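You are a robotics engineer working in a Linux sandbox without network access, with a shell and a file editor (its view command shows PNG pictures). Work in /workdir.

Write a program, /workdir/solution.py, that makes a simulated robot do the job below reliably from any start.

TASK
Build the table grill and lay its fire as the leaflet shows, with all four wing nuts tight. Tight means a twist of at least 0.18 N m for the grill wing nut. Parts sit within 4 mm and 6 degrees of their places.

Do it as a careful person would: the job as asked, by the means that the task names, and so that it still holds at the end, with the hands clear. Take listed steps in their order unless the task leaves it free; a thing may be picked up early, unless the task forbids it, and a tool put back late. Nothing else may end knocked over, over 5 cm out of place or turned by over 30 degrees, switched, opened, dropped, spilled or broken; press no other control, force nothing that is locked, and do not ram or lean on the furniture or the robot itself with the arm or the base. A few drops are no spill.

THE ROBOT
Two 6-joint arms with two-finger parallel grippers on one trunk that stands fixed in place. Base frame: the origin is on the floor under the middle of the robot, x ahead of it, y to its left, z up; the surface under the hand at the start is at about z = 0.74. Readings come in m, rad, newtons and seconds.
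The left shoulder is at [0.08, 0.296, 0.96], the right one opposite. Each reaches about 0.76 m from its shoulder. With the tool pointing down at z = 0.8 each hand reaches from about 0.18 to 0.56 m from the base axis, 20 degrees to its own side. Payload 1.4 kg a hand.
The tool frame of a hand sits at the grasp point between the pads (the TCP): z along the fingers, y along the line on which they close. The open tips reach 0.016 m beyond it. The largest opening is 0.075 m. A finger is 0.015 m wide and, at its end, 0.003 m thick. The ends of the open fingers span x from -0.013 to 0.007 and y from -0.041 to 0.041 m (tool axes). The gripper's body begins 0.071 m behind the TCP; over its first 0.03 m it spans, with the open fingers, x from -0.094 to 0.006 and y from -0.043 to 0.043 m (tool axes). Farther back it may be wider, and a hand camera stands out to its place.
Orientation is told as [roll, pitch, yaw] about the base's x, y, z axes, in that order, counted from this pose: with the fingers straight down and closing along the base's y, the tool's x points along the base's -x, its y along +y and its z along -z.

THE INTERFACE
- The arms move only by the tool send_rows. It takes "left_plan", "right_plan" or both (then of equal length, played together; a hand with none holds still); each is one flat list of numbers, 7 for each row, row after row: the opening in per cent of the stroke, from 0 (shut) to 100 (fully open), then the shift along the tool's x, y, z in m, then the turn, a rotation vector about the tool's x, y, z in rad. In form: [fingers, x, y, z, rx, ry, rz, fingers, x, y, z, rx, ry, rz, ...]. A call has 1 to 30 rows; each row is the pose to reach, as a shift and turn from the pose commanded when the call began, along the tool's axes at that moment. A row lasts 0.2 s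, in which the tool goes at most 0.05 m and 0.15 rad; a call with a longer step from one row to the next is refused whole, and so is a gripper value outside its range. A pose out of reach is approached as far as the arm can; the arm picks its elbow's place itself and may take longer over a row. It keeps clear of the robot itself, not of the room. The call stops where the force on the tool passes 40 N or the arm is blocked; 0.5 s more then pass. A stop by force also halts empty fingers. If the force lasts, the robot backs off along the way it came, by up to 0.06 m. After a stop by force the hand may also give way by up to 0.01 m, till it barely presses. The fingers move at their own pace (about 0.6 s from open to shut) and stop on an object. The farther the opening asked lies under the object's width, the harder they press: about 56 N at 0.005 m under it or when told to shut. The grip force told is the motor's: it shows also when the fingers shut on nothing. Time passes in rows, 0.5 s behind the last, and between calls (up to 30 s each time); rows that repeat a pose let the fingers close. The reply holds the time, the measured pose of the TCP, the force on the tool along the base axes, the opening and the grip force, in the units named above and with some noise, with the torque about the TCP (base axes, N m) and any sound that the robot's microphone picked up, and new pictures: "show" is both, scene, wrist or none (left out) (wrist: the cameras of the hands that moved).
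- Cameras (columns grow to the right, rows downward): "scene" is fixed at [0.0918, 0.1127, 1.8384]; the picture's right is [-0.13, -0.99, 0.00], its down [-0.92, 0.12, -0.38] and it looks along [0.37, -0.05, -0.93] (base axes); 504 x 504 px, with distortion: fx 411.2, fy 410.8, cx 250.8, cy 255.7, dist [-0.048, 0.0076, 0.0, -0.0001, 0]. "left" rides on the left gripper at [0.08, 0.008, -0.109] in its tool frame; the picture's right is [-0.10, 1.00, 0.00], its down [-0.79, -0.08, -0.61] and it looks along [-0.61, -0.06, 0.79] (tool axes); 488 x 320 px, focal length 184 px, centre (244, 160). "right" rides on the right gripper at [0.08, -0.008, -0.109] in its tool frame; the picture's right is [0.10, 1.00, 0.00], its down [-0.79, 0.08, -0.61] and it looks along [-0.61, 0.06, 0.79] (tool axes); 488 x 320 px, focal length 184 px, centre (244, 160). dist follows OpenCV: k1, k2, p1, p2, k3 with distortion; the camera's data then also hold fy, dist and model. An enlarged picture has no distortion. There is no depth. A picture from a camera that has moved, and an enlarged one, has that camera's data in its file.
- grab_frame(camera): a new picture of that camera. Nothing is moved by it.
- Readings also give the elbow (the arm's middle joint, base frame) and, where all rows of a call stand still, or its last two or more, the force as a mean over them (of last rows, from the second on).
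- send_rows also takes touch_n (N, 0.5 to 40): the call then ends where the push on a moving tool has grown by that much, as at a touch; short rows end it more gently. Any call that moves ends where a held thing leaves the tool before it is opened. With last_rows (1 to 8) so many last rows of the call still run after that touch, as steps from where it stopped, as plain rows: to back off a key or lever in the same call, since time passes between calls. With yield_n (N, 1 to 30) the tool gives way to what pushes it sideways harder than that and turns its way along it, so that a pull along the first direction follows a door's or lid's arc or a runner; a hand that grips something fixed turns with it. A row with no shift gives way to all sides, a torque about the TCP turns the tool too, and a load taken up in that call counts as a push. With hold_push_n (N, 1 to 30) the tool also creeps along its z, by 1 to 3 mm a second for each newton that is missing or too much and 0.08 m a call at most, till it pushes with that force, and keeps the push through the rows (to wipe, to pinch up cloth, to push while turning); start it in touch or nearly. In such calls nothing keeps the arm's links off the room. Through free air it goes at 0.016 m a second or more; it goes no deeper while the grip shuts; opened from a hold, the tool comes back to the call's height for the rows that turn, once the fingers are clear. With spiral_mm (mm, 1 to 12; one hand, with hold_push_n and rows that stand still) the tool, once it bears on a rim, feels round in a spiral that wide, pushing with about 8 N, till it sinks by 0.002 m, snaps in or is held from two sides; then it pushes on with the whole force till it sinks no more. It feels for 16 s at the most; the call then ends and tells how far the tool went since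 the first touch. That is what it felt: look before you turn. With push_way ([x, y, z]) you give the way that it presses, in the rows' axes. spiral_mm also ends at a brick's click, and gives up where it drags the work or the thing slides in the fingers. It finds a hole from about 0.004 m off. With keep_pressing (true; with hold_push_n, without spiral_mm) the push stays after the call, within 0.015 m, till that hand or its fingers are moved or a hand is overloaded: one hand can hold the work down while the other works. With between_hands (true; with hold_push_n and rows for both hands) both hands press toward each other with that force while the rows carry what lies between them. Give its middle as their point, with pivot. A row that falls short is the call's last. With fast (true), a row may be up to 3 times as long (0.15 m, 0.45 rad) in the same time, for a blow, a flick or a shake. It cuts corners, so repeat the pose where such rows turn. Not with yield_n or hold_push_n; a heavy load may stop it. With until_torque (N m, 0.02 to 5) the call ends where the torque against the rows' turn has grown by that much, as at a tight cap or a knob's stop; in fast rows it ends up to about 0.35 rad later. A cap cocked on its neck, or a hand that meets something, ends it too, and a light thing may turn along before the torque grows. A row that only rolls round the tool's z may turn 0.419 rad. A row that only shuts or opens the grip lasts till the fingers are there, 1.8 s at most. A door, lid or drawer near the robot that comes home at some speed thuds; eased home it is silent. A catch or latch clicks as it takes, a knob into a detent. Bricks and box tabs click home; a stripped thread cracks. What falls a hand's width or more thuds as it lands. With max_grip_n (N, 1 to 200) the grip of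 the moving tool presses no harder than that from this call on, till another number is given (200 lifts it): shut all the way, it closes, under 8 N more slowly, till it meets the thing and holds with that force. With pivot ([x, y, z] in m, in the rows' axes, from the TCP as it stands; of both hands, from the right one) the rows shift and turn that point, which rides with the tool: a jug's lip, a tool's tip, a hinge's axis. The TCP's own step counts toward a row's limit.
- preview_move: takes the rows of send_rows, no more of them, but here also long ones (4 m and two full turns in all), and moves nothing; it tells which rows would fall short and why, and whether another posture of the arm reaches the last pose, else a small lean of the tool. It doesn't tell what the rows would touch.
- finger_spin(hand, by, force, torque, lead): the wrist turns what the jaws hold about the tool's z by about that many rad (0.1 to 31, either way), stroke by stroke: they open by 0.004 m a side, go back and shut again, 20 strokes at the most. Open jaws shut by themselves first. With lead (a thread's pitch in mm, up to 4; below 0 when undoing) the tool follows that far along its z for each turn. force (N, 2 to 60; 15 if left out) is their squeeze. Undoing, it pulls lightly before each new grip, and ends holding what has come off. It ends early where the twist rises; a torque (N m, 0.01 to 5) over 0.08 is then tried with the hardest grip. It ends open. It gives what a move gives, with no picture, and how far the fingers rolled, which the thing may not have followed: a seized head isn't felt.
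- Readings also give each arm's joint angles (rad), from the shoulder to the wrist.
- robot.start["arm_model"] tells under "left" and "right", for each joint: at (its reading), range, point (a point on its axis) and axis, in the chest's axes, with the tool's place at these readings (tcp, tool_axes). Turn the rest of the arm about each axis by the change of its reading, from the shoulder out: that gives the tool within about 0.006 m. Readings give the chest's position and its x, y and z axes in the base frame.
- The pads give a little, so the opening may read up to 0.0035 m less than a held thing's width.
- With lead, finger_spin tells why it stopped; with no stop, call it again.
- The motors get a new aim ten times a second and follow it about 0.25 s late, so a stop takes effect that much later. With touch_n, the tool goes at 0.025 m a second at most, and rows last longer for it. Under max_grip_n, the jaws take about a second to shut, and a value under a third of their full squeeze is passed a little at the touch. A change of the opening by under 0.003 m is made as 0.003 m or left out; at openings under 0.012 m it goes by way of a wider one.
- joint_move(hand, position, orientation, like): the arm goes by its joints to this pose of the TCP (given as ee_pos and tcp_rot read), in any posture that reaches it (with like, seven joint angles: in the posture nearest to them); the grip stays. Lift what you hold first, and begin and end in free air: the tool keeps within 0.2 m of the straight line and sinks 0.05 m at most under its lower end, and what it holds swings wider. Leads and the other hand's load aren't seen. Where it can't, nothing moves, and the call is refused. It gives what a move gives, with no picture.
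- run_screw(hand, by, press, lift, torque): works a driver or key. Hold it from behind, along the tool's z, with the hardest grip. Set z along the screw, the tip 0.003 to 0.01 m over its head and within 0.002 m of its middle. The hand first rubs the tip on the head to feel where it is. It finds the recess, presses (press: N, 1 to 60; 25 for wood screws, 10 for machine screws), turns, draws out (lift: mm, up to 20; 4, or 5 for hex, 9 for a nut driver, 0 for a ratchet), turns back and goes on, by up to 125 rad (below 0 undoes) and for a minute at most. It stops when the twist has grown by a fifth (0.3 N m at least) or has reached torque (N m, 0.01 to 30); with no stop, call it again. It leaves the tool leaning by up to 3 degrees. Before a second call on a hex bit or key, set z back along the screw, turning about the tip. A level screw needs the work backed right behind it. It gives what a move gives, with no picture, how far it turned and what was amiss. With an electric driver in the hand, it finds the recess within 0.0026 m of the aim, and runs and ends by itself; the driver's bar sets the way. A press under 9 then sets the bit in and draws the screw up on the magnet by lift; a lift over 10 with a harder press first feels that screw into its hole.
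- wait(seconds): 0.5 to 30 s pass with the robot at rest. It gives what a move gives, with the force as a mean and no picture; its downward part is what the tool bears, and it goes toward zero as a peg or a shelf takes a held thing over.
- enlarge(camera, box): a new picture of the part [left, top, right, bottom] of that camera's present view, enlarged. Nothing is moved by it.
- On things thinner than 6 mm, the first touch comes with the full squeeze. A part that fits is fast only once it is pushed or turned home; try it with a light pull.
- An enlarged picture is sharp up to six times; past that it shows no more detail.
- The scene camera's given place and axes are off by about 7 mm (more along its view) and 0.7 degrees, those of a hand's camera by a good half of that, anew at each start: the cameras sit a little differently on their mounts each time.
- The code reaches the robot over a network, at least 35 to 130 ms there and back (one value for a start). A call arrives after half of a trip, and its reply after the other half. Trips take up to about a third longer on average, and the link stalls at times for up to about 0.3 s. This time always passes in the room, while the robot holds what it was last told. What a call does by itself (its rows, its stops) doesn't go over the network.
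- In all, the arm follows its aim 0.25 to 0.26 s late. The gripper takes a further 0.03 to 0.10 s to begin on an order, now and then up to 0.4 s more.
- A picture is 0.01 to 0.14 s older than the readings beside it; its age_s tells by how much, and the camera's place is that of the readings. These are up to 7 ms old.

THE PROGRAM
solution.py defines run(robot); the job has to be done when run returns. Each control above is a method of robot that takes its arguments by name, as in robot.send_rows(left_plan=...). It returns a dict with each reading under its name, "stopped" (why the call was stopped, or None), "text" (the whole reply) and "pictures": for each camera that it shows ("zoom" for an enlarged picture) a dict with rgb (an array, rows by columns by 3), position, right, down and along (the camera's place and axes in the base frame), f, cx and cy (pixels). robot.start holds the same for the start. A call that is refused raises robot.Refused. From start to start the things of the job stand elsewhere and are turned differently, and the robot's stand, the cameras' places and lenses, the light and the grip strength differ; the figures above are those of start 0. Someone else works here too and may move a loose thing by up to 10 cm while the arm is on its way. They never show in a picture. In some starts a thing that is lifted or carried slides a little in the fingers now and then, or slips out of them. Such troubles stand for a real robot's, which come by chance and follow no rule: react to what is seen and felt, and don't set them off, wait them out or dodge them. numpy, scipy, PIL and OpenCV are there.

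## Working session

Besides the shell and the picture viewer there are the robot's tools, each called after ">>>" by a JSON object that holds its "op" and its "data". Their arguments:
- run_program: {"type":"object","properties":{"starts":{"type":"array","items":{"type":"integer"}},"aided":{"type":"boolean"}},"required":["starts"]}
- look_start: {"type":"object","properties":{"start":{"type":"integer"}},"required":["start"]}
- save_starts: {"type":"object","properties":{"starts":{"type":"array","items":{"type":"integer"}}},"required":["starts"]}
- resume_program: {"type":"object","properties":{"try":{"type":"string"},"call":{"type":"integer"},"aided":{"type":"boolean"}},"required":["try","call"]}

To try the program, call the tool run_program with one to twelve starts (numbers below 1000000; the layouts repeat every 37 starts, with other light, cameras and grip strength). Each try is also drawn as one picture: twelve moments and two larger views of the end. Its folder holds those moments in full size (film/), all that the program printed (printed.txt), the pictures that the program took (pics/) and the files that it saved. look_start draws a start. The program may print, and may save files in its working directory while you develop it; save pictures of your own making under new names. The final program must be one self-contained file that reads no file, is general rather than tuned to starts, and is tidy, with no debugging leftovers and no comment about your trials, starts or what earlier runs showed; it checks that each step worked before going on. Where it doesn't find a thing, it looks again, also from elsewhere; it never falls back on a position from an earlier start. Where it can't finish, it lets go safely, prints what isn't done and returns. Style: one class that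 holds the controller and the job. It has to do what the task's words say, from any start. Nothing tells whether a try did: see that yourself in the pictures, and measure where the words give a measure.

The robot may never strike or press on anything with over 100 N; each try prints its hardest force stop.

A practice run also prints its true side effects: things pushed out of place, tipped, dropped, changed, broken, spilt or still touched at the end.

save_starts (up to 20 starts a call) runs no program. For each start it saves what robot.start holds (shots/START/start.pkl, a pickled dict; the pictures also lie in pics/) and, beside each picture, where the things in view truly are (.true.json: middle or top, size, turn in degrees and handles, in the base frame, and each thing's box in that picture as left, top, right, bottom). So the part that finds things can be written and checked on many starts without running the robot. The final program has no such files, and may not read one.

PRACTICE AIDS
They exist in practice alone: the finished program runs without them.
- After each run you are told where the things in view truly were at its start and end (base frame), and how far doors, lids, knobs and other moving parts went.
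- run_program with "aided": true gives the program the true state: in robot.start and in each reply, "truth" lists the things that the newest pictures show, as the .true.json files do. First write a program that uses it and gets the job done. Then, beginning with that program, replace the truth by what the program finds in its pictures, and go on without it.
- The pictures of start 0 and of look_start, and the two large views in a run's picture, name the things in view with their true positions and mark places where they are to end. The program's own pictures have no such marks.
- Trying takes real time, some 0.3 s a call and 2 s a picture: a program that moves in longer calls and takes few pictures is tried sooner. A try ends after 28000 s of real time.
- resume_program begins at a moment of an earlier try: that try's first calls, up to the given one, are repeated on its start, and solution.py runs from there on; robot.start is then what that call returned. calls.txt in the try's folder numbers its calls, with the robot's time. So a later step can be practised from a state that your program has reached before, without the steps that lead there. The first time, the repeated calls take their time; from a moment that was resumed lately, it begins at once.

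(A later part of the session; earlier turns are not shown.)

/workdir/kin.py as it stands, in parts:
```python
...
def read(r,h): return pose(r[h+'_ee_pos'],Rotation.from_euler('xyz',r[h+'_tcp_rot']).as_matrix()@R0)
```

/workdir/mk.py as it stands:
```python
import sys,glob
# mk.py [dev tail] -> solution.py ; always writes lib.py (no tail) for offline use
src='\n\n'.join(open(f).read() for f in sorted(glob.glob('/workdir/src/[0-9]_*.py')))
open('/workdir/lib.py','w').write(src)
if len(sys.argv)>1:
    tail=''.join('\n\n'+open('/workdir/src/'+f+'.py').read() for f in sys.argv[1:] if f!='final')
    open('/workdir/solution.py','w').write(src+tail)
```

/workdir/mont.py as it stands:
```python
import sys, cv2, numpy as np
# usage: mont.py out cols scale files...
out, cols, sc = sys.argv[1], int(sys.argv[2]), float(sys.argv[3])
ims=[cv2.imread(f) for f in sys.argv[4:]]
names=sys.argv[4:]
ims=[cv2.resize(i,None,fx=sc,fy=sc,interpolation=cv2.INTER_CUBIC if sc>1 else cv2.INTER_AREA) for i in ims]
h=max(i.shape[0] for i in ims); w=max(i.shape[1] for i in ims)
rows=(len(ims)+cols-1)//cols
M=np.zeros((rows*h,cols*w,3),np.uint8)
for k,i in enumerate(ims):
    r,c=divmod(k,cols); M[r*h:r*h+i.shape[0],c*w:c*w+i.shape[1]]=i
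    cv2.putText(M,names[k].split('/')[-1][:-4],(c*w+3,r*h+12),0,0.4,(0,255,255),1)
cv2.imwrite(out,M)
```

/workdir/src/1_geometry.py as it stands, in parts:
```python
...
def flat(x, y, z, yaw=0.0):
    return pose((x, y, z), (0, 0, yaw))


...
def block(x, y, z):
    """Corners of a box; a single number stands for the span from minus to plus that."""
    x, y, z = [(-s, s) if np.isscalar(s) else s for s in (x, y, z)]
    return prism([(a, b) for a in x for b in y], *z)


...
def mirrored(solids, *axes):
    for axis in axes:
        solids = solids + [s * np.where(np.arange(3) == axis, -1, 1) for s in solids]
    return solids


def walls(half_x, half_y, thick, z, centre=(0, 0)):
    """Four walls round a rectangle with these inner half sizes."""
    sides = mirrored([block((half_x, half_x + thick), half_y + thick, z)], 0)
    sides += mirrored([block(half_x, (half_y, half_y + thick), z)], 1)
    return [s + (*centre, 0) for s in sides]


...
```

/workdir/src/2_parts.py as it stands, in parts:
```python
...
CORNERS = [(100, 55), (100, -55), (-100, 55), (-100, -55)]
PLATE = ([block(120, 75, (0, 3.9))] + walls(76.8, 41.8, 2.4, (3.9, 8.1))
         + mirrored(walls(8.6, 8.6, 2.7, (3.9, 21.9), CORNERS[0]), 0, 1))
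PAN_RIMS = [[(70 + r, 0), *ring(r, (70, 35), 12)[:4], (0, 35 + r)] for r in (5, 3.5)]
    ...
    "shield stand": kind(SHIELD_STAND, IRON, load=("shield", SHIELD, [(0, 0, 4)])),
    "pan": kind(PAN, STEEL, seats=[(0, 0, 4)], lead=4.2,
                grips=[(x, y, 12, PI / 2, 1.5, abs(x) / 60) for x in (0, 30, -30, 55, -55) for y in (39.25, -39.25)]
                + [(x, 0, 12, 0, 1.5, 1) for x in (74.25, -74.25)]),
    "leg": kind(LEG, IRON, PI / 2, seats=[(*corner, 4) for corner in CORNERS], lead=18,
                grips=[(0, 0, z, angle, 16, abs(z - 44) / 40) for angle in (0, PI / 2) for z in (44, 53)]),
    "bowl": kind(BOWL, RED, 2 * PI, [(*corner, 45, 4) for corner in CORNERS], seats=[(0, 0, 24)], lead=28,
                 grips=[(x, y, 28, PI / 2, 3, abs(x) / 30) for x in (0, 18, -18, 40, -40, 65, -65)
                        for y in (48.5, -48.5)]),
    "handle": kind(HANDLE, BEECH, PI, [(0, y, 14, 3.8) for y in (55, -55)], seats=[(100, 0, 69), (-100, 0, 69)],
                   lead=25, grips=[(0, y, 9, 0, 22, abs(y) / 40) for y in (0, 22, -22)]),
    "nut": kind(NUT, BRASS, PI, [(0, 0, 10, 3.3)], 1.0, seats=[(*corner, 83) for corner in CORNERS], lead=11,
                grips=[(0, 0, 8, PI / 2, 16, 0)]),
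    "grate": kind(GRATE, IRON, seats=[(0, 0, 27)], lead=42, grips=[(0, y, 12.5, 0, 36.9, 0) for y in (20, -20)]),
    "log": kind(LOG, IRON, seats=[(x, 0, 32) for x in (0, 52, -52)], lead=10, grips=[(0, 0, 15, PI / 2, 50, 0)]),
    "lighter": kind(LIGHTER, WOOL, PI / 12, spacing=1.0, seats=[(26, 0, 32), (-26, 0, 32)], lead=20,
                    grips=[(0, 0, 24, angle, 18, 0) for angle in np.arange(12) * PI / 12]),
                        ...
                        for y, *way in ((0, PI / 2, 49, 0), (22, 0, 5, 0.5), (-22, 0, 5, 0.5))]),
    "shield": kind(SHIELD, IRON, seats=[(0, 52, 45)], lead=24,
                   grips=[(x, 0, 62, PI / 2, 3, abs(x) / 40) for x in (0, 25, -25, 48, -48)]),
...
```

```bash
cd /workdir/src; sed -n 300,600p 5_job.py; cat dev_base.py dev_x1.py mk.py
```

```text
        top = raised(tool, max(level - tool[2, 3], 0))
        inward = (arm.foot - tool)[:3, 3] * (1, 1, 0)
        for pull in np.arange(0, 0.16, 0.015):
            for lean in (0, 0.15, 0.3):
                turn = pose(turn=lean * np.cross(UP, inward) / norm(inward))
                near = pose(top[:3, 3] + pull * inward / norm(inward), (turn @ top)[:3, :3])
                if leeway(self.posture(arm, near)) > 0.02:
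                    return near
        return tool

    def route(self, arm, goal, room=0.02):
        """The lowest way through free air to a posture."""
        ends = self.tools_at(arm, [arm.joints.q, goal])
        cloud = self.cloud(arm.held)
        load = arm.held and (arm.held.body, arm.held.place)
        width, routes = max(arm.width, arm.opening), []
        for level in (TABLE, *(ends[:, 2, 3].min() + np.arange(0.02, 0.2, 0.025))):
            tops = [self.lifted(arm, end, level) for end in ends]
            path = [arm.joints.q, *self.straight(arm, tops[0], ends[0]), *self.straight(arm, tops[1], ends[1])[::-1]]
            path = np.array([*path, goal])
            path = fine(path[leeway(path) > -0.05], 0.05)
            tools = self.tools_at(arm, path)
            rooms = np.array([hand_clearance(tool, width, cloud, load, room) for tool in tools])
            away = [norm((tools - end)[:, :2, 3]) for end in ends]
            needs = np.minimum(min(rooms[0], 0.005) + 0.4 * away[0], min(rooms[-1], 0.005) + 0.4 * away[1])
            routes.append(((rooms - needs.clip(None, room)).min(), path))
            if routes[-1][0] > -0.002:
                break
        spare, path = max(routes, key=lambda route: route[0])
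        if spare < -0.8 * room:
            raise RuntimeError(f"the {arm.name} arm has no free way")
        return path[1:]

    def travel(self, arm, tool):
        """Take the tool through free air to a pose, with the other arm out of the way."""
        self.park(*(other for other in self.arms if other is not arm))
        goal = self.posture(arm, tool)
        if leeway(goal) < -0.01:
            raise RuntimeError(f"the {arm.name} arm cannot reach its aim")
        stopped = self.drive(arm, self.route(arm, goal))
        if stopped:
            raise RuntimeError(f"the {arm.name} arm was stopped on its way: {stopped}")

    def park(self, *arms):
        for arm in arms:
            if not arm.parked:
                aside = joints_for(tool_pose((0.02, 0.28 * arm.side, 0.05), 1.5 * arm.side))
                arm.parked = not self.drive(arm, self.route(arm, aside))

    # ------------------------------------------------------------ finding the things

    def viewpoints(self, arm, target, distance):
        """Tool poses from which the hand's camera sees a point past the fingers, the best first."""
        heading = np.arctan2(*(target - arm.foot[:3, 3])[1::-1])
        sighted = arm.mount[:3, 3] + distance * np.array([-0.29, 0, 0.957])
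        tools = np.array([tool_pose(target, heading + yaw, tilt) @ pose(-sighted)
                          for yaw in np.arange(-1.75, 1.8, 0.25) for tilt in np.arange(-0.3, 0.8, 0.15)])
        room = leeway(self.posture(arm, tools))
        slant = np.arccos((((tools @ arm.mount)[:, 2, 3] - target[2]) / distance).clip(-1, 1))
        costs = slant ** 2 + 3 * (0.25 - room).clip(0)
        cloud = self.cloud(arm.held)
        load = arm.held and (arm.held.body, arm.held.place)
        return [tools[i] for i in np.argsort(costs)[:120]
                if room[i] > 0.05 and hand_clearance(tools[i], STROKE, cloud, load, 0.04) > 0.03]

    def adopt(self, view, name, place):
        """Enter a thing that a view shows at this place, with its load if it is a stand."""
        thing = self.add_thing(name, None, flat(*place[:2, 3], TABLE, yaw_of(place)), spread_of((20, 20, 0.2), (2, 2, 60)))
        if KINDS[name].load:
            load, _, places = KINDS[name].load
            for spot in places:
                self.add_thing(load, thing, pose(np.array(spot) * MM), spread_of((0.6, 0.6, 0.2), (10, 10, 20)))
        self.measure(view, thing, least=0.2)
        return thing

    def missing(self):
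        """How many things of each kind have not been found yet, the big ones first."""
        names = "plate, leaflet, bowl, pan, rack, grate, leg stand, shield stand, handle, log, lighter, nut"
        counts = {name: len(getattr(KINDS[name], "seats", [0])) - len(self.all(name)) for name in names.split(", ")}
        return {name: count for name, count in counts.items() if count > 0}

    def all(self, name):
        return [thing for thing in self.things if thing.kind == name]

    def gather(self, view, least, area=WORK_AREA):
        """Enter the missing things that a view shows."""
        for name, count in self.missing().items():
            eye = self.where(view.camera)
            found = recognise(view, eye, name, self.screens(view.camera), area, count=2 * count + 4)
            for merit, place in found:
                apart = all(norm((self.where(twin) - place)[:2, 3]) > 0.025 for twin in self.all(name))
                if merit > least and apart and name in self.missing():
                    self.adopt(view, name, place)
        self.plate = next(iter(self.all("plate")), None)

    def survey(self):
        self.park(*self.arms)
        lens = self.robot.start["pictures"]["scene"]
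        corners = block(*WORK_AREA.T, (TABLE, TABLE + 0.05))
        if self.plate is None:
            corners = np.vstack([corners, (0.85, 0, 1.0)])
        self.gather(self.picture_of(self.scene, corners, zoom=2.9 * 411 / lens["f"]), 0.5)

    def calibrate(self, arm):
        """Learn where the fingers are in the camera's view, then the arm's errors from views of the foot plate."""
        self.travel(arm, tool_pose((0.3, 0.33 * arm.side, 0.89), 0, -0.25))
        for opening in (STROKE, 0.025, 0.05):
            self.set_fingers(arm, opening)
            view = self.picture(arm.camera, ((164, 105), (324, 210)), 3)
            view.faint = 0.14
            self.measure(view, arm.tool, list(zip(FINGER_TIPS, finger_places(arm.width))), 0.3)
        done = []
        for distance in (0.30, 0.25, 0.22):
            tools = self.viewpoints(arm, self.where(self.plate)[:3, 3], distance)[:40]
            if tools:
                done.append(max(tools, key=lambda tool: min([norm(rotvec(inv(tool) @ t)) for t in done], default=0)))
                self.travel(arm, done[-1])
                self.look(arm.camera, self.plate, margin=0.05 / len(done))

    # ------------------------------------------------------------ planning

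    def loose(self, name):
        return [part for part in self.all(name) if part.seat is None]

    def seats(self, name):
        """The free seats of a kind of part as poses on the foot plate, each in all the turns that will do."""
        base = self.all("bowl")[0].seat @ flat(0, 0, -0.024) if name == "shield" else np.eye(4)
        taken = [part.seat for part in self.all(name) if part.seat is not None]
        turns = np.arange(0, 6.2, {"bowl": PI, "nut": PI / 12}.get(name, KINDS[name].period))
        spots = [base @ pose(np.array(spot) * MM) for spot in KINDS[name].seats]
        return [[spot @ flat(0, 0, 0, turn) for turn in turns] for spot in spots
                if all(norm((spot - other)[:3, 3]) > 0.01 for other in taken)]

    def guides(self, name, seat):
        """The parts that decide where exactly a seat is."""
        if name in ("bowl", "handle", "nut"):
            reach = 0.2 if name == "bowl" else 0.06
            return [leg for leg in self.all("leg") if norm((leg.seat - seat)[:2, 3]) < reach]
        return self.all({"pan": "", "leg": "", "log": "grate", "lighter": "grate"}.get(name, "bowl"))

    def goal(self, name, seat):
        """A seat's pose in the room."""
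        guides, shift = self.guides(name, seat), np.eye(4)
        if name in ("bowl", "handle", "nut"):
            due, found = [np.array([apply(getattr(leg, field), STUD_TIP) for leg in guides]) * (1, 1, 0)
                          for field in ("seat", "place")]
            arms = due - due.mean(0)
            yaw = np.cross(arms, found - found.mean(0))[:, 2].sum() / max((arms ** 2).sum(), 1e-9)
            shift = flat(*found.mean(0), yaw) @ pose(-due.mean(0))
        elif guides:
            shift = guides[0].place @ inv(guides[0].seat)
        return self.where(self.plate) @ shift @ seat

    def strain(self, arm, tools, lift):
        """What it costs to work at these tool poses; infinite if they, or the poses above, are out of reach."""
        room = np.minimum(leeway(self.posture(arm, tools)), leeway(self.posture(arm, raised(tools, lift))))
        sight = PAD - arm.mount[:3, 3]
        tilt, slant = [np.arccos((-tools[..., 2, :3] @ way).clip(-1, 1)) for way in (UP, sight / norm(sight))]
        cost = (tilt / 0.6) ** 2 + 4 * (slant - 0.7).clip(0) ** 2 + 5 * (0.25 - room).clip(0)
        return np.where((room > 0.035) & (tilt < 1.15), cost, np.inf)

    @staticmethod
    def best_opening(tool, width, cloud, lift):
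        """The most room that the open hand has on its way down to a pose, and the opening that gives it."""
        choices = []
        for opening in np.minimum(width + np.array([0.02, 0.013, 0.008]), STROKE):
            room = 0.006
            for height in np.linspace(0, lift, 4):
                if room > 0:
                    room = min(room, hand_clearance(raised(tool, height), opening, cloud, far=0.006))
            choices.append((room, opening))
            if room > 0.0055:
                break
        return max(choices)

    def plan(self, part, goals, lift, start=None, limit=np.inf, checks=150):
        """The cheapest way to take a part and bring it to one of these poses with one grip, if there is one."""
        grips, widths, costs = grips_of(part.kind)
        start = self.where(part) if start is None else start
        picks, places = start @ grips, np.array(goals)[:, None] @ grips
        totals = np.array([costs + self.strain(arm, picks, HOVER) + 1.5 * self.strain(arm, places, lift)
                           for arm in self.arms])
        others, best, known = self.cloud(part), None, {}

        def room(tool, width, at, height):
            key = tuple(np.r_[tool.ravel(), width].round(4))
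            if key not in known:
                near = others[norm(others - tool[:3, 3]) < 0.26]
                known[key] = self.best_opening(tool, width, np.vstack([near, apply(at, part.body.cloud)]), height)
            return known[key]

        for index in np.argsort(totals, axis=None):
            side, goal, grip = np.unravel_index(index, totals.shape)
            cost = totals[side, goal, grip]
            if cost >= limit or len(known) > checks:
                break
            first, opening = room(picks[grip], widths[grip], start, HOVER)
            if first > 0.001:
                second, release = room(places[goal, grip], widths[grip], goals[goal], lift)
                cost += 300 * ((0.005 - np.array([first, second])).clip(0)).sum()
                if second > 0.001 and cost < limit:
                    limit, best = cost, Bag(arm=self.arms[side], part=part, goal=goal, grip=grips[grip], cost=cost,
                                            width=widths[grip], opening=opening, release=release)
        return best

    def plan_step(self, name):
        """The plan for the hardest of a kind's free seats, with the part that suits it best."""
        plans = []
        for seats in self.seats(name):
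            goals, best = [self.goal(name, seat) for seat in seats], None
            for part in self.loose(name):
                best = self.plan(part, goals, KINDS[name].lead * MM + 0.02, limit=best.cost if best else np.inf) or best
            if best:
                best.seat = seats[best.goal]
                plans.append(best)
        return max(plans, key=lambda plan: plan.cost, default=None)

    # ------------------------------------------------------------ taking and setting

    def take(self, plan):
        arm, part = plan.arm, plan.part
        arm.opening = plan.opening
        self.travel(arm, raised(self.where(part) @ plan.grip, HOVER))
        for height in (0.025, 0.0):
            self.look(arm.camera, part, margin=0.01 + height)
            self.move(arm, raised(self.where(part) @ plan.grip, height))
        self.look(arm.camera, part)
        self.settle(arm, self.where(part) @ plan.grip, [PAD], 0.0012, upward=1)
        actual = inv(self.where(arm.tool)) @ self.where(part)
        self.set_fingers(arm, 0, max_grip_n=200)
        # The pads centre the part and square it up; along them it stays where it was.
        slide = unstep(pose(-PAD) @ actual @ plan.grip @ pose(PAD)) * (1, 0, 1, 0, 1, 0)
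        place = pose(PAD) @ step(slide) @ pose(-PAD) @ inv(plan.grip)
        self.put(part, arm.tool, place, spread_of((1.2, 0.6, 1), (40, 60, 25)), inv(place) @ pose(PAD))
        arm.held = part
        self.move(arm, raised(self.where(arm.tool), HOVER), speed=0.35)
        return self.look(arm.camera, part)

    def steer(self, arm, seat, height):
        """The tool's pose at which the held part is this high over its seat."""
        return raised(self.goal(arm.held.kind, seat), height) @ inv(arm.held.place)

    def sight(self, arm, seat, margin=0.01):
        """Measure the held part and what it is to meet in one view."""
        part = arm.held
        points = np.vstack([self.corners(part), apply(self.goal(part.kind, seat), part.body.box)])
        view = self.picture_of(arm.camera, points, margin)
        return [self.measure(view, thing) for thing in (self.plate, *self.guides(part.kind, seat), part)]

    def offset(self, arm, seat):
        """The held part's step from its seat, in the axes of the room."""
        goal, actual = self.goal(arm.held.kind, seat), self.where(arm.held)
        return np.r_[(actual - goal)[:3, 3], rotvec(actual @ inv(goal))]

    def hover(self, plan, height, within=0.0006):
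        arm, part = plan.arm, plan.part
        points = apply(part.place, part.body.box)
        self.move(arm, self.steer(arm, plan.seat, height), speed=0.3)
        for _ in range(3):
            self.sight(arm, plan.seat)
            if self.miss(arm, self.steer(arm, plan.seat, height), points) < within:
                break
            self.settle(arm, self.steer(arm, plan.seat, height), points, within, tries=3)

    def let_go(self, plan):
        arm, part = plan.arm, plan.part
        self.set_fingers(arm, plan.release)
        arm.held, part.seat = None, plan.seat
        self.put(part, self.plate, inv(self.where(self.plate)) @ self.goal(part.kind, plan.seat),
                 spread_of((1, 1, 1), (10, 10, 20)))
        self.move(arm, raised(self.where(arm.tool), 0.04), speed=0.35)
        view = self.picture_of(arm.camera, self.corners(part), 0.02)
        return [self.measure(view, thing) for thing in (self.plate, part)]
# ---- dev only
import pickle, time, signal, os, sys, traceback, json
np.set_printoptions(precision=1, suppress=True, linewidth=200)
class Tap:
    def __init__(s, robot): s.r=robot; s.start=robot.start; s.Refused=robot.Refused; s.n=0; s.t=0; s.f=open('calls.log','w'); s.last=robot.start
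    def __getattr__(s, name):
        def f(**k):
            r=getattr(s.r,name)(**k); s.n+=1; s.t=r.get('time',s.t)
            if name!='enlarge':
                s.last=r
                extra={a:(len(b)//7 if a.endswith('plan') else b) for a,b in k.items() if a not in('position','orientation')}
                keep=[l for l in r['text'].split('\n') if not l.startswith(('left_','right_','chest','time'))]
                h='left' if 'left_plan' in k or k.get('hand')=='left' else 'right'
                print(s.n,s.t,name,extra,r['stopped'],r[h+'_contact_force'],r[h+'_ft_torque'],r[h+'_grip_width'],r[h+'_grip_force'],keep,file=s.f,flush=True)
            return r
        return f
def overlay(view,fits,path):
    im=(255*(np.clip(view.rgb,0,255)/255.)**.7).astype(np.uint8)[...,::-1].copy()
    for f in fits:
        for p,w in zip(project(view,apply(f.T,f.points)),f.fits):
            cv2.circle(im,tuple((p*16).round().astype(int).tolist()),8,(0,255,0) if w>.3 else (255,0,255),-1,cv2.LINE_AA,4)
    cv2.imwrite(path,im,[cv2.IMWRITE_JPEG_QUALITY,88])
class Dev(GrillBuilder):
    def __init__(s, robot, resume=None):
        tap=Tap(robot); s.t0=time.time(); s.logf=open('log.txt','w'); os.makedirs('o',exist_ok=True); os.makedirs('ck',exist_ok=True)
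        if resume:
            st,n,start=pickle.load(open(resume,'rb')); s.__dict__.update(st); tap.n=n; tap.start=start; s.robot=tap
            for t in s.things: t.body=KINDS[t.kind].body
        else: super().__init__(tap)
    def log(s,*a): print('%d %.0fs'%(s.robot.n,s.robot.t),*a,file=s.logf,flush=True)
    def checkpoint(s,tag):
        st={k:v for k,v in s.__dict__.items() if k not in('robot','logf','t0')}
        for t in s.things: t.body=None
        pickle.dump((st,s.robot.n,s.robot.start),open(f'ck/{s.robot.n}.pkl','wb'))
        for t in s.things: t.body=KINDS[t.kind].body
        s.log('== CHECKPOINT',tag,'real %.0f cpu %.0f'%(time.time()-s.t0,time.process_time()))
    def picture(s,*a,**k):
        v=super().picture(*a,**k); v.n=s.robot.n; v.shown=[]; return v
    def measure(s,view,frame,*a,**k):
        f=super().measure(view,frame,*a,**k); view.shown.append(f); overlay(view,view.shown,'o/%04d.jpg'%view.n)
        s.log('   see',frame.name,'%.2f'%f.score,len(f.points),f.step*1000,'m%.1f'%norm(f.moved)); return f
    def send(s,arm,aims,**k):
        r=super().send(arm,aims,**k)
        if r: s.log('   STOP',r)
        return r
def dev_run(robot, body, limit, resume=None):
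    def boom(*a): raise TimeoutError('watchdog')
    signal.signal(signal.SIGALRM,boom); signal.alarm(limit); cv2.setNumThreads(1)
    d=Dev(robot,resume)
    try: body(d)
    except Exception: d.log(traceback.format_exc()); print(traceback.format_exc()[-600:])
    d.checkpoint('end')
def show(d,plan):
    T=d.where(plan.part)@plan.grip; U=d.goal(plan.part.kind,plan.seat)@plan.grip
    d.log('PLAN',plan.part.name,plan.arm.name,'cost %.1f'%plan.cost,'seat',plan.seat[:3,3]*1000,'pad',apply(plan.grip,PAD)*1000,'tilt %.0f'%np.degrees(np.arcsin(-T[2,0])),'yaws %.0f %.0f'%(np.degrees(yaw_of(T@DOWN)),np.degrees(yaw_of(U@DOWN))),plan.opening,plan.release)
def off(d,plan,tag): d.log('  ',tag,d.offset(plan.arm,plan.seat)*1000,'F',d.robot.last[plan.arm.name+'_contact_force'])
def one(d,name):
    plan=d.plan_step(name); show(d,plan); arm=plan.arm; lead=KINDS[name].lead*MM
    d.take(plan); d.log('width',arm.width)
    d.travel(arm,d.steer(arm,plan.seat,lead+.02)); d.sight(arm,plan.seat,.03); off(d,plan,'high')
    for k in range(4):
        d.hover(plan,lead+.003); off(d,plan,'low')
        if k==0: d.checkpoint('hover '+name)
        d.move(arm,d.steer(arm,plan.seat,max(lead-.008,-.003)),speed=.08,free=False); off(d,plan,'down')
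        d.sight(arm,plan.seat); off(d,plan,'seen')
        if d.offset(arm,plan.seat)[2]<lead-.0028: break
    if lead>.006:
        d.move(arm,d.steer(arm,plan.seat,-.002),speed=.15,free=False); d.sight(arm,plan.seat); off(d,plan,'bottom')
    d.let_go(plan); d.log('RESULT',unstep(inv(plan.seat)@plan.part.place)*1000); d.checkpoint('done '+name)
def body(d):
    d.survey(); d.log('missing',d.missing())
    for arm in d.arms: d.calibrate(arm); d.log(arm.name,'bias',arm.bias*1000,'lens',unstep(inv(arm.mount)@arm.camera.place)*1000)
    d.checkpoint('cal')
    for n in ['pan']+['leg']*4+['bowl','handle','handle']: one(d,n)
def run(robot): dev_run(robot,body,1200)
```

```bash
cd /workdir; cat mk.py; ls; ls runs | tail -20; grep -v "   see " runs/013_start1/log.txt | cut -c1-200 | head -120
```

```text
import sys,glob
# mk.py [dev tail] -> solution.py ; always writes lib.py (no tail) for offline use
src='\n\n'.join(open(f).read() for f in sorted(glob.glob('/workdir/src/[0-9]_*.py')))
open('/workdir/lib.py','w').write(src)
if len(sys.argv)>1:
    tail=''.join('\n\n'+open('/workdir/src/'+f+'.py').read() for f in sys.argv[1:] if f!='final')
    open('/workdir/solution.py','w').write(src+tail)
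__pycache__
cal0.pkl
cal2.pkl
cal4.pkl
cal5.pkl
closeups.py
cu.pkl
dev.py
dev2.py
geo.py
kin.py
lib.py
mk.py
mont.py
parfit.py
parts.py
pics
plan.pkl
runs
shots
solution.py
src
start0
t1.py
t10.py
t11.py
t12.py
t13.py
t14.py
t15.py
t16.py
t17.py
t18.py
t2.py
t3.py
t4.py
t5.py
t6.py
t7.py
t8.py
t9.py
v
viz.py
006_start5
007_start0
008_start0
009_start2
009_start5
010_start2
010_start5
011_start0
011_start1
011_start11
011_start3
011_start4
011_start5
011_start6
011_start8
011_start9
012_start0
012_start6
013_start0
013_start1
13 10s missing {'log': 1}
36 47s left bias [ 0.6 -2.8  0.1 -0.   3.4  0.1] lens [-6.1  2.7  2.9  2.9 -6.5 -5. ]
53 72s right bias [ 0.8 -3.4  1.6  1.3  1.3 -2.3] lens [ 1.5 -1.8 -4.2  5.9  3.   4. ]
53 72s == CHECKPOINT cal real 97 cpu 17
53 72s PLAN pan 4 left cost 0.0 seat [0. 0. 4.] pad [  0.  -39.2  12. ] tilt -0 yaws 72 -93 0.021500000000000002 0.021500000000000002
68 88s width 0.0022
72 95s    high [ -2.5  -3.2  24.  -16.4  12.6   7.6] F [0.3, 0.3, 0.9]
83 100s    low [ 0.2  0.   7.5  3.6  8.  -0.8] F [-0.1, -1.2, -1.8]
83 100s == CHECKPOINT hover pan real 143 cpu 18
84 102s    down [-0.4 -0.4 -0.7  0.8  2.9 -2.1] F [2.3, -1.9, 4.3]
86 102s    seen [-0.3  0.4 -0.2  2.   4.5 -1.1] F [2.3, -1.9, 4.3]
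90 105s RESULT [-1.4 -0.2 -0.  -3.5 -0.4 -0.2]
90 105s == CHECKPOINT done pan real 150 cpu 18
90 105s PLAN leg 8 left cost 0.0 seat [-100.  -55.    4.] pad [ 0.  0. 44.] tilt -0 yaws -90 -93 0.036000000000000004 0.036000000000000004
104 118s width 0.0151
107 122s    high [ -1.4  -4.7  38.6 -11.4  -1.6 -10.4] F [1.1, -1.1, 0.4]
120 131s    low [-0.4  0.4 20.8 -1.   0.5  9.8] F [-7.5, 8.1, -1.2]
120 131s == CHECKPOINT hover leg real 199 cpu 19
121 132s    down [ 0.1 -0.9 10.5  2.9 -4.6 -3.4] F [5.6, -4.3, 0.5]
122 132s    seen [ 0.2 -0.3 10.4  3.6 -3.1 -1.9] F [5.6, -4.3, 0.5]
124 134s    bottom [-0.1 -0.2  0.9 -2.7  1.   0.5] F [4.4, -4.8, 3.8]
127 137s RESULT [-0.1 -0.2  0.4 -1.8 -1.   0. ]
127 137s == CHECKPOINT done leg real 208 cpu 19
127 137s PLAN leg 9 left cost 0.0 seat [100.  55.   4.] pad [ 0.  0. 44.] tilt 0 yaws -90 -3 0.036000000000000004 0.036000000000000004
137 146s width 0.0151
140 150s    high [ 0.1  0.8 38.   3.   5.8 -0. ] F [5.4, -1.3, -0.9]
153 159s    low [-0.3 -0.2 21.6 -7.4  6.4  5.1] F [-0.6, 0.3, -0.4]
153 159s == CHECKPOINT hover leg real 250 cpu 20
154 160s    down [ 0.4  0.  10.  -0.2  1.5  2.9] F [0.9, 1.0, 2.3]
155 160s    seen [ 0.5  0.  10.3 -1.4  2.7  4.6] F [0.9, 1.0, 2.3]
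157 162s    bottom [ 0.2 -0.2  0.8  0.3  4.4 -0.8] F [1.0, 1.7, 4.7]
160 165s RESULT [-0.1 -0.1  0.2 -2.2  0.6  1.3]
160 165s == CHECKPOINT done leg real 263 cpu 20
160 165s PLAN leg 10 left cost 0.0 seat [100. -55.   4.] pad [ 0.  0. 44.] tilt 0 yaws -90 -3 0.036000000000000004 0.036000000000000004
170 175s width 0.0151
173 179s    high [-0.1 -0.5 33.4 -5.6  3.3  0.6] F [12.1, -2.1, -0.9]
181 183s    low [ 0.4 -0.1 21.   0.7 -1.1 10.1] F [-0.9, -0.1, -0.8]
181 183s == CHECKPOINT hover leg real 298 cpu 21
182 185s    down [ 0.2 -1.   9.4 -3.4 -2.8  0.1] F [-6.4, 1.8, 0.7]
183 185s    seen [ 0.8 -0.2  9.7 -2.5 -2.5  1. ] F [-6.4, 1.8, 0.7]
185 187s    bottom [ 1.3 -0.1 -0.3  3.8  0.  -2.3] F [-0.5, 1.2, 1.4]
188 189s RESULT [ 0.1  0.   0.1 -0.2  1.   1.8]
188 189s == CHECKPOINT done leg real 309 cpu 21
188 189s PLAN leg 11 left cost 0.1 seat [-100.   55.    4.] pad [ 0.  0. 44.] tilt -8 yaws 90 -3 0.036000000000000004 0.036000000000000004
197 199s width 0.0151
199 203s    high [  1.9  -1.7  41.   -0.1 -12.3  -2.6] F [-3.5, 2.5, 1.4]
211 212s    low [ -0.2  -0.4  21.   -0.9   2.4 -10.4] F [5.6, -4.2, -1.3]
211 212s == CHECKPOINT hover leg real 351 cpu 22
212 213s    down [ 0.6  1.2  9.5  1.2 -2.4  1.2] F [0.2, -1.0, 0.9]
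213 213s    seen [-0.2  0.2  9.7  1.5 -1.  -1.6] F [0.2, -1.0, 0.9]
215 215s    bottom [-0.1 -0.1  0.6  1.8  4.4  0.4] F [0.6, -0.1, 3.4]
218 218s RESULT [ 0.1 -0.   0.3  0.3 -0.4  0.6]
218 218s == CHECKPOINT done leg real 364 cpu 22
218 218s PLAN bowl 3 left cost 0.1 seat [ 0.  0. 24.] pad [  0.  -48.5  28. ] tilt 8 yaws 65 -93 0.023 0.023
241 230s width 0.0028
247 237s    high [ 3.  -3.9 43.7 -9.6 -2.9 -3.8] F [1.5, 0.7, -1.1]
269 247s    low [ 0.7  0.1 30.1 -2.5 -0.8  3.2] F [-2.3, 0.3, -4.6]
269 247s == CHECKPOINT hover bowl real 427 cpu 24
270 249s    down [ 1.5 -0.2 26.7  4.5 -9.7 -4. ] F [-1.1, 0.6, -0.9]
274 249s    seen [ 1.1  0.1 27.5  5.8 -8.6 -3.9] F [-1.1, 0.6, -0.9]
296 259s    low [ 0.9 -0.5 31.3  1.9 -1.5  0.2] F [-0.6, 0.6, -5.5]
297 260s    down [ 1.4 -0.6 26.7 -3.1 -4.3  1.5] F [2.4, -1.9, 1.0]
301 260s    seen [ 0.5 -0.6 27.5 -3.6 -2.7  0.3] F [2.4, -1.9, 1.0]
323 270s    low [ 0.7 -0.2 31.7  5.5 -2.6 -0.5] F [-3.7, 2.5, -4.4]
324 272s    down [ 0.7  0.5 26.4  0.4 -4.5  0.7] F [1.5, -1.6, 0.5]
328 272s    seen [ 0.   0.7 27.   1.7 -2.  -0.1] F [1.5, -1.6, 0.5]
350 282s    low [-0.6 -2.3 29.8 -7.8  3.2 -0.1] F [-3.3, 1.4, -4.9]
351 283s    down [  3.    0.4  23.6  -1.  -11.7  -1.8] F [0.3, -0.6, -2.2]
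355 283s    seen [  2.1  -0.4  24.3  -2.  -11.7  -4.6] F [0.3, -0.6, -2.2]
360 286s    bottom [-0.4 -1.1  0.7 -6.7 -0.9 -0.4] F [-5.3, 2.9, -1.2]
366 289s RESULT [ 0.2  0.2 -0.   3.   2.  -1.4]
366 289s == CHECKPOINT done bowl real 529 cpu 27
366 289s PLAN handle 15 left cost 0.6 seat [-100.    0.   69.] pad [0. 0. 9.] tilt 0 yaws -102 -3 0.03 0.041999999999999996
381 300s width 0.0213
382 302s    STOP stopped in row 5 (left hand): the held thing left the tool; the commanded pose is now the measured one
382 302s Traceback (most recent call last):
  File "solution.py", line 1335, in dev_run
    try: body(d)
         ~~~~^^^
  File "solution.py", line 1361, in body
    for n in ['pan']+['leg']*4+['bowl','handle','handle']: one(d,n)
                                                           ~~~^^^^^
  File "solution.py", line 1347, in one
    d.travel(arm,d.steer(arm,plan.seat,lead+.02)); d.sight(arm,plan.seat,.03); off(d,plan,'high')
    ~~~~~~~~^^^^^^^^^^^^^^^^^^^^^^^^^^^^^^^^^^^^^
  File "solution.py", line 1052, in travel
    raise RuntimeError(f"the {arm.name} arm was stopped on its way: {stopped}")
RuntimeError: the left arm was stopped on its way: stopped in row 5 (left hand): the held thing left the tool; the commanded pose is now the measured one

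382 302s == CHECKPOINT end real 548 cpu 28
```

View /workdir/start0/pics/000_scene.png

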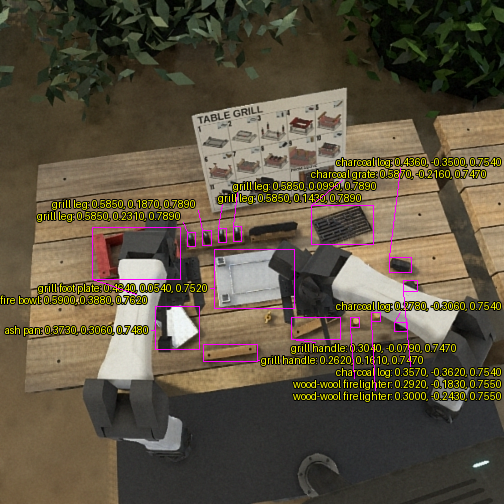

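```bash
cd /workdir; python3 - <<'E'
import re
p='src/2_parts.py'; s=open(p).read()
s=s.replace("""PLATE = ([block(120, 75, (0, 3.9))] + walls(76.8, 41.8, 2.4, (3.9, 8.1))
         + mirrored(walls(8.6, 8.6, 2.7, (3.9, 21.9), CORNERS[0]), 0, 1))""","""PLATE = ([block(120, 75, (2, 6))] + walls(76.8, 41.8, 2.4, (6, 10.2))
         + mirrored(walls(8.6, 8.6, 2.7, (6, 24), CORNERS[0]), 0, 1))""")
for a,b in [("seats=[(0, 0, 4)]","seats=[(0, 0, 6)]"),("(*corner, 4) for","(*corner, 6) for"),("seats=[(0, 0, 24)]","seats=[(0, 0, 26)]"),("(100, 0, 69), (-100, 0, 69)","(100, 0, 71), (-100, 0, 71)"),("(*corner, 83)","(*corner, 85)"),("(0, 0, 27)]","(0, 0, 29)]"),("(x, 0, 32)","(x, 0, 34)"),("(26, 0, 32), (-26, 0, 32)","(26, 0, 34), (-26, 0, 34)"),("64.2","66.2"),("(0, 52, 45)","(0, 52, 47)")]:
    assert a in s,a
    s=s.replace(a,b)
open(p,'w').write(s)
p='src/5_job.py'; s=open(p).read(); s=s.replace("flat(0, 0, -0.024)","flat(0, 0, -0.026)"); open(p,'w').write(s)
E
python3 mk.py; grep -n "leg" runs/013_start0/log.txt | cut -c1-170 | sed -n 1,90p
```

```text
7:13 10s    see leg stand 7 0.68 307 [ 0.1 -0.4 -1.3  1.2  0.6  0.5] m0.5
61:94 107s PLAN leg 8 left cost 3.6 seat [100.  55.   4.] pad [ 0.  0. 44.] tilt 30 yaws 1 1 0.036000000000000004 0.036000000000000004
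62:97 112s    see leg 8 0.78 116 [ 2.7 -1.6 -1.3  2.7 -0.9 -3.6] m1.4
63:99 113s    see leg 8 0.79 153 [-0.  -1.2 -2.6  1.6  0.6  3.4] m1.8
64:101 114s    see leg 8 0.74 155 [-1.8 -0.1 -0.5  0.6  0.4 -3.6] m1.7
65:106 118s    see leg 8 0.71 123 [ 0.1  1.   0.6 41.3 -3.5  1.7] m1.1
68:109 121s    see leg 8 0.67 124 [-0.  -0.2 -0.  -0.3  1.3 -2.1] m0.3
71:111 123s    see leg 8 0.62 111 [-0.  -0.2  0.  -0.1 -0.3  0.6] m0.3
73:115 125s    see leg 8 0.67 112 [ 0.   0.2 -0.1  4.8 -1.2  0.1] m0.6
75:119 128s    see leg 8 0.68 112 [ 0.   0.3 -0.1  3.5 -0.9 -0. ] m0.6
77:122 130s == CHECKPOINT hover leg real 194 cpu 19
80:124 132s    see leg 8 0.65 131 [-0.  -0.1 -0.1  1.6 -0.9 -1.5] m0.4
83:126 133s    see leg 8 0.61 110 [ 0.  -0.1 -0.2 -0.4 -0.6 -0.1] m0.7
85:128 134s    see leg 8 0.65 112 [ 0.   0.  -0.1  1.  -0.4  0.1] m0.5
87:132 136s    see leg 8 0.66 113 [-0.  -0.1 -0.   0.2 -0.5  0.1] m0.2
91:137 140s    see leg 8 0.66 102 [ 0.  -0.  -0.   0.3 -1.1 -0.1] m0.3
94:139 141s    see leg 8 0.65 108 [ 0.  -0.1 -0.   1.1 -0.4  0.1] m0.2
96:143 143s    see leg 8 0.69 111 [ 0.  -0.1 -0.   0.  -0.1  0.4] m0.2
98:147 146s    see leg 8 0.66 111 [ 0.  -0.1 -0.1  0.5 -0.7  0.1] m0.3
102:152 150s    see leg 8 0.65 113 [ 0.   0.1 -0.   1.2 -0.7 -0.2] m0.4
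105:154 151s    see leg 8 0.71 109 [ 0.   0.1 -0.1  1.  -0.5  0.1] m0.5
107:158 153s    see leg 8 0.73 130 [ 0.   0.2 -0.1  0.6 -0.2 -1.2] m0.5
109:162 156s    see leg 8 0.62 110 [ 0.  -0.   0.   0.6 -0.4  0.1] m0.2
113:164 158s    see leg 8 0.63 111 [ 0.   0.  -0.1  1.  -0.6 -0. ] m0.5
116:166 159s    see leg 8 0.63 112 [ 0.  -0.1  0.   0.5 -0.7 -0. ] m0.3
119:169 162s    see leg 8 0.46 115 [ 2.1  0.3 -0.9 -3.   9.6 -4.6] m2.4
121:169 162s == CHECKPOINT done leg real 258 cpu 20
122:169 162s PLAN leg 10 left cost 0.7 seat [100. -55.   4.] pad [ 0.  0. 44.] tilt 15 yaws 1 1 0.036000000000000004 0.036000000000000004
123:171 165s    see leg 10 0.57 96 [ 0.2 -0.5  0.2  0.  -0.1 -2.5] m0.3
124:173 166s    see leg 10 0.83 157 [-0.1 -1.3 -0.8  1.2 -1.4  0.2] m1.2
125:175 167s    see leg 10 0.76 163 [-0.6 -0.9  0.2 -0.5 -2.  -2.6] m1.2
126:183 174s    see leg 10 0.72 142 [ 0.  -0.1 -0.1  2.  -0.1  0.2] m0.2
129:186 177s    see leg 10 0.77 111 [-0.1 -0.1 -0.   0.1  0.4 -3.1] m0.3
132:188 178s    see leg 10 0.73 132 [ 0.   0.2 -0.2  2.4 -0.5 -2. ] m0.7
134:192 181s    see leg 10 0.66 132 [ 0.1 -0.  -0.   0.6 -0.4 -0.3] m0.2
136:196 183s    see leg 10 0.68 133 [-0.  -0.1 -0.2  0.4 -0.3 -0.1] m0.3
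138:199 186s == CHECKPOINT hover leg real 301 cpu 21
141:201 187s    see leg 10 0.68 131 [-0.  -0.  -0.1  0.3 -0.3 -0. ] m0.2
144:203 188s    see leg 10 0.69 131 [ 0.   0.  -0.   0.8 -0.3 -0.3] m0.2
146:207 191s    see leg 10 0.75 132 [ 0.  -0.1 -0.1  0.4 -0.2  0.2] m0.2
148:211 193s    see leg 10 0.75 131 [-0.  -0.1 -0.  -0.  -0.1 -1.1] m0.2
152:216 197s    see leg 10 0.72 117 [-0.  -0.  -0.1  0.4  0.4 -0.9] m0.3
155:218 199s    see leg 10 0.73 105 [-0.1 -0.  -0.   0.6  0.2 -0.5] m0.3
158:221 202s    see leg 10 0.81 151 [ 0.1  0.2  0.4  0.   0.7 -4.1] m0.4
160:221 202s == CHECKPOINT done leg real 336 cpu 22
161:221 202s PLAN leg 11 left cost 0.6 seat [-100.   55.    4.] pad [ 0.  0. 44.] tilt -8 yaws 91 91 0.036000000000000004 0.036000000000000004
162:223 206s    see leg 11 0.46 105 [-0.8 -1.2  0.7 -7.6 -2.2  3.7] m0.9
163:225 207s    see leg 11 0.42 148 [ 0.3  1.2 -0.5 -1.5  1.   3. ] m1.4
164:227 208s    see leg 11 0.41 154 [-1.4  2.7 -2.5  5.8 -1.7 -2.8] m2.9
165:235 216s    see leg 11 0.54 119 [-0.   0.2  0.4  2.5 16.2 -5.9] m0.8
168:237 217s    see leg 11 0.52 95 [ 0.  -0.  -0.   0.6 -0.1 -0.8] m0.2
171:239 218s    see leg 11 0.50 120 [ 0.  -0.1  0.2  0.6  2.4 -2.5] m0.8
173:243 221s    see leg 11 0.51 124 [ 0.  -0.   0.1 -2.1  0.4 -1.1] m0.5
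175:247 224s    see leg 11 0.51 125 [-0.  -0.2 -0.   3.8 -1.7  0.7] m1.5
177:250 226s == CHECKPOINT hover leg real 380 cpu 23
180:252 227s    see leg 11 0.49 108 [-0.  -0.  -0.  -1.5 -0.2 -0.4] m0.5
183:254 229s    see leg 11 0.46 109 [-0.1  0.  -0.1 -1.7 -0.6 -0.5] m0.7
186:257 232s    see leg 11 0.39 110 [0.5 0.1 0.  0.1 4.1 0. ] m0.6
188:257 232s == CHECKPOINT done leg real 390 cpu 23
189:257 232s PLAN leg 9 left cost 0.9 seat [-100.  -55.    4.] pad [ 0.  0. 44.] tilt -15 yaws 91 91 0.036000000000000004 0.036000000000000004
190:259 234s    see leg 9 0.44 96 [-3.4 -0.3  0.3  2.3 -8.1 -1.7] m2.1
191:261 235s    see leg 9 0.40 133 [-0.5 -0.1  0.1 -3.8 -2.6  1.3] m0.8
192:263 236s    see leg 9 0.43 144 [-0.9  1.2 -0.5 -1.6 -0.5  0.3] m1.6
193:267 240s    see leg 9 0.39 123 [  3.7   1.4   0.2  41.7 -60.1  -9.4] m1.9
196:269 242s    see leg 9 0.55 114 [ 0.  -0.  -0.   0.5  1.3 -1.8] m0.1
199:271 244s    see leg 9 0.42 136 [ 0.1  0.6  0.  -4.3  2.3 -4.5] m2.3
201:275 246s    see leg 9 0.48 136 [-0.1  0.3  0.  -2.8  3.1 -2.7] m1.6
203:279 248s    see leg 9 0.49 135 [-0.2  0.4  0.1 -2.1  0.9  0.5] m1.7
205:282 251s == CHECKPOINT hover leg real 427 cpu 24
208:284 253s    see leg 9 0.46 114 [ 0.   0.2  0.1 -2.1  0.3 -1.4] m1.1
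211:286 254s    see leg 9 0.38 122 [ 0.   0.3  0.1 -2.4  0.3  1.3] m1.5
214:289 257s    see leg 9 0.40 109 [  0.1   2.5  -0.1 -15.8  -0.5  -2.2] m2.8
216:289 257s == CHECKPOINT done leg real 439 cpu 24
224:316 274s    see leg 8 0.00 0 [0. 0. 0. 0. 0. 0.] m0.0
225:316 274s    see leg 9 0.00 0 [0. 0. 0. 0. 0. 0.] m0.0
226:316 274s    see leg 10 0.00 0 [0. 0. 0. 0. 0. 0.] m0.0
227:316 274s    see leg 11 0.00 0 [0. 0. 0. 0. 0. 0.] m0.0
231:321 275s    see leg 8 0.00 0 [0. 0. 0. 0. 0. 0.] m0.0
232:321 275s    see leg 9 0.00 0 [0. 0. 0. 0. 0. 0.] m0.0
233:321 275s    see leg 10 0.00 0 [0. 0. 0. 0. 0. 0.] m0.0
234:321 275s    see leg 11 0.00 0 [0. 0. 0. 0. 0. 0.] m0.0
237:328 278s    see leg 8 0.00 0 [0. 0. 0. 0. 0. 0.] m0.0
238:328 278s    see leg 9 0.00 0 [0. 0. 0. 0. 0. 0.] m0.0
239:328 278s    see leg 10 0.00 0 [0. 0. 0. 0. 0. 0.] m0.0
240:328 278s    see leg 11 0.00 0 [0. 0. 0. 0. 0. 0.] m0.0
243:335 281s    see leg 8 0.00 0 [0. 0. 0. 0. 0. 0.] m0.0
244:335 281s    see leg 9 0.00 0 [0. 0. 0. 0. 0. 0.] m0.0
245:335 281s    see leg 10 0.00 0 [0. 0. 0. 0. 0. 0.] m0.0
246:335 281s    see leg 11 0.00 0 [0. 0. 0. 0. 0. 0.] m0.0
252:343 285s    see leg 8 0.00 0 [0. 0. 0. 0. 0. 0.] m0.0
```

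```bash
cd /workdir; python3 mont.py v/m.png 3 1 runs/013_start0/o/{0223,0225,0227,0259,0261,0263}.jpg; python3 -c "
from PIL import Image; print(Image.open('v/m.png').size)"; ls runs/013_start0 runs/013_start0/pics | head -30
```

```text
(1464, 640)
runs/013_start0:
calls.log
calls.txt
ck
film
film.png
log.txt
o
pics
printed.txt
solution.py

runs/013_start0/pics:
000_left.json
000_left.png
000_right.json
000_right.png
000_scene.json
000_scene.png
006_zoom.json
006_zoom.png
007_zoom.json
007_zoom.png
008_zoom.json
008_zoom.png
009_zoom.json
009_zoom.png
010_zoom.json
010_zoom.png
011_zoom.json
```

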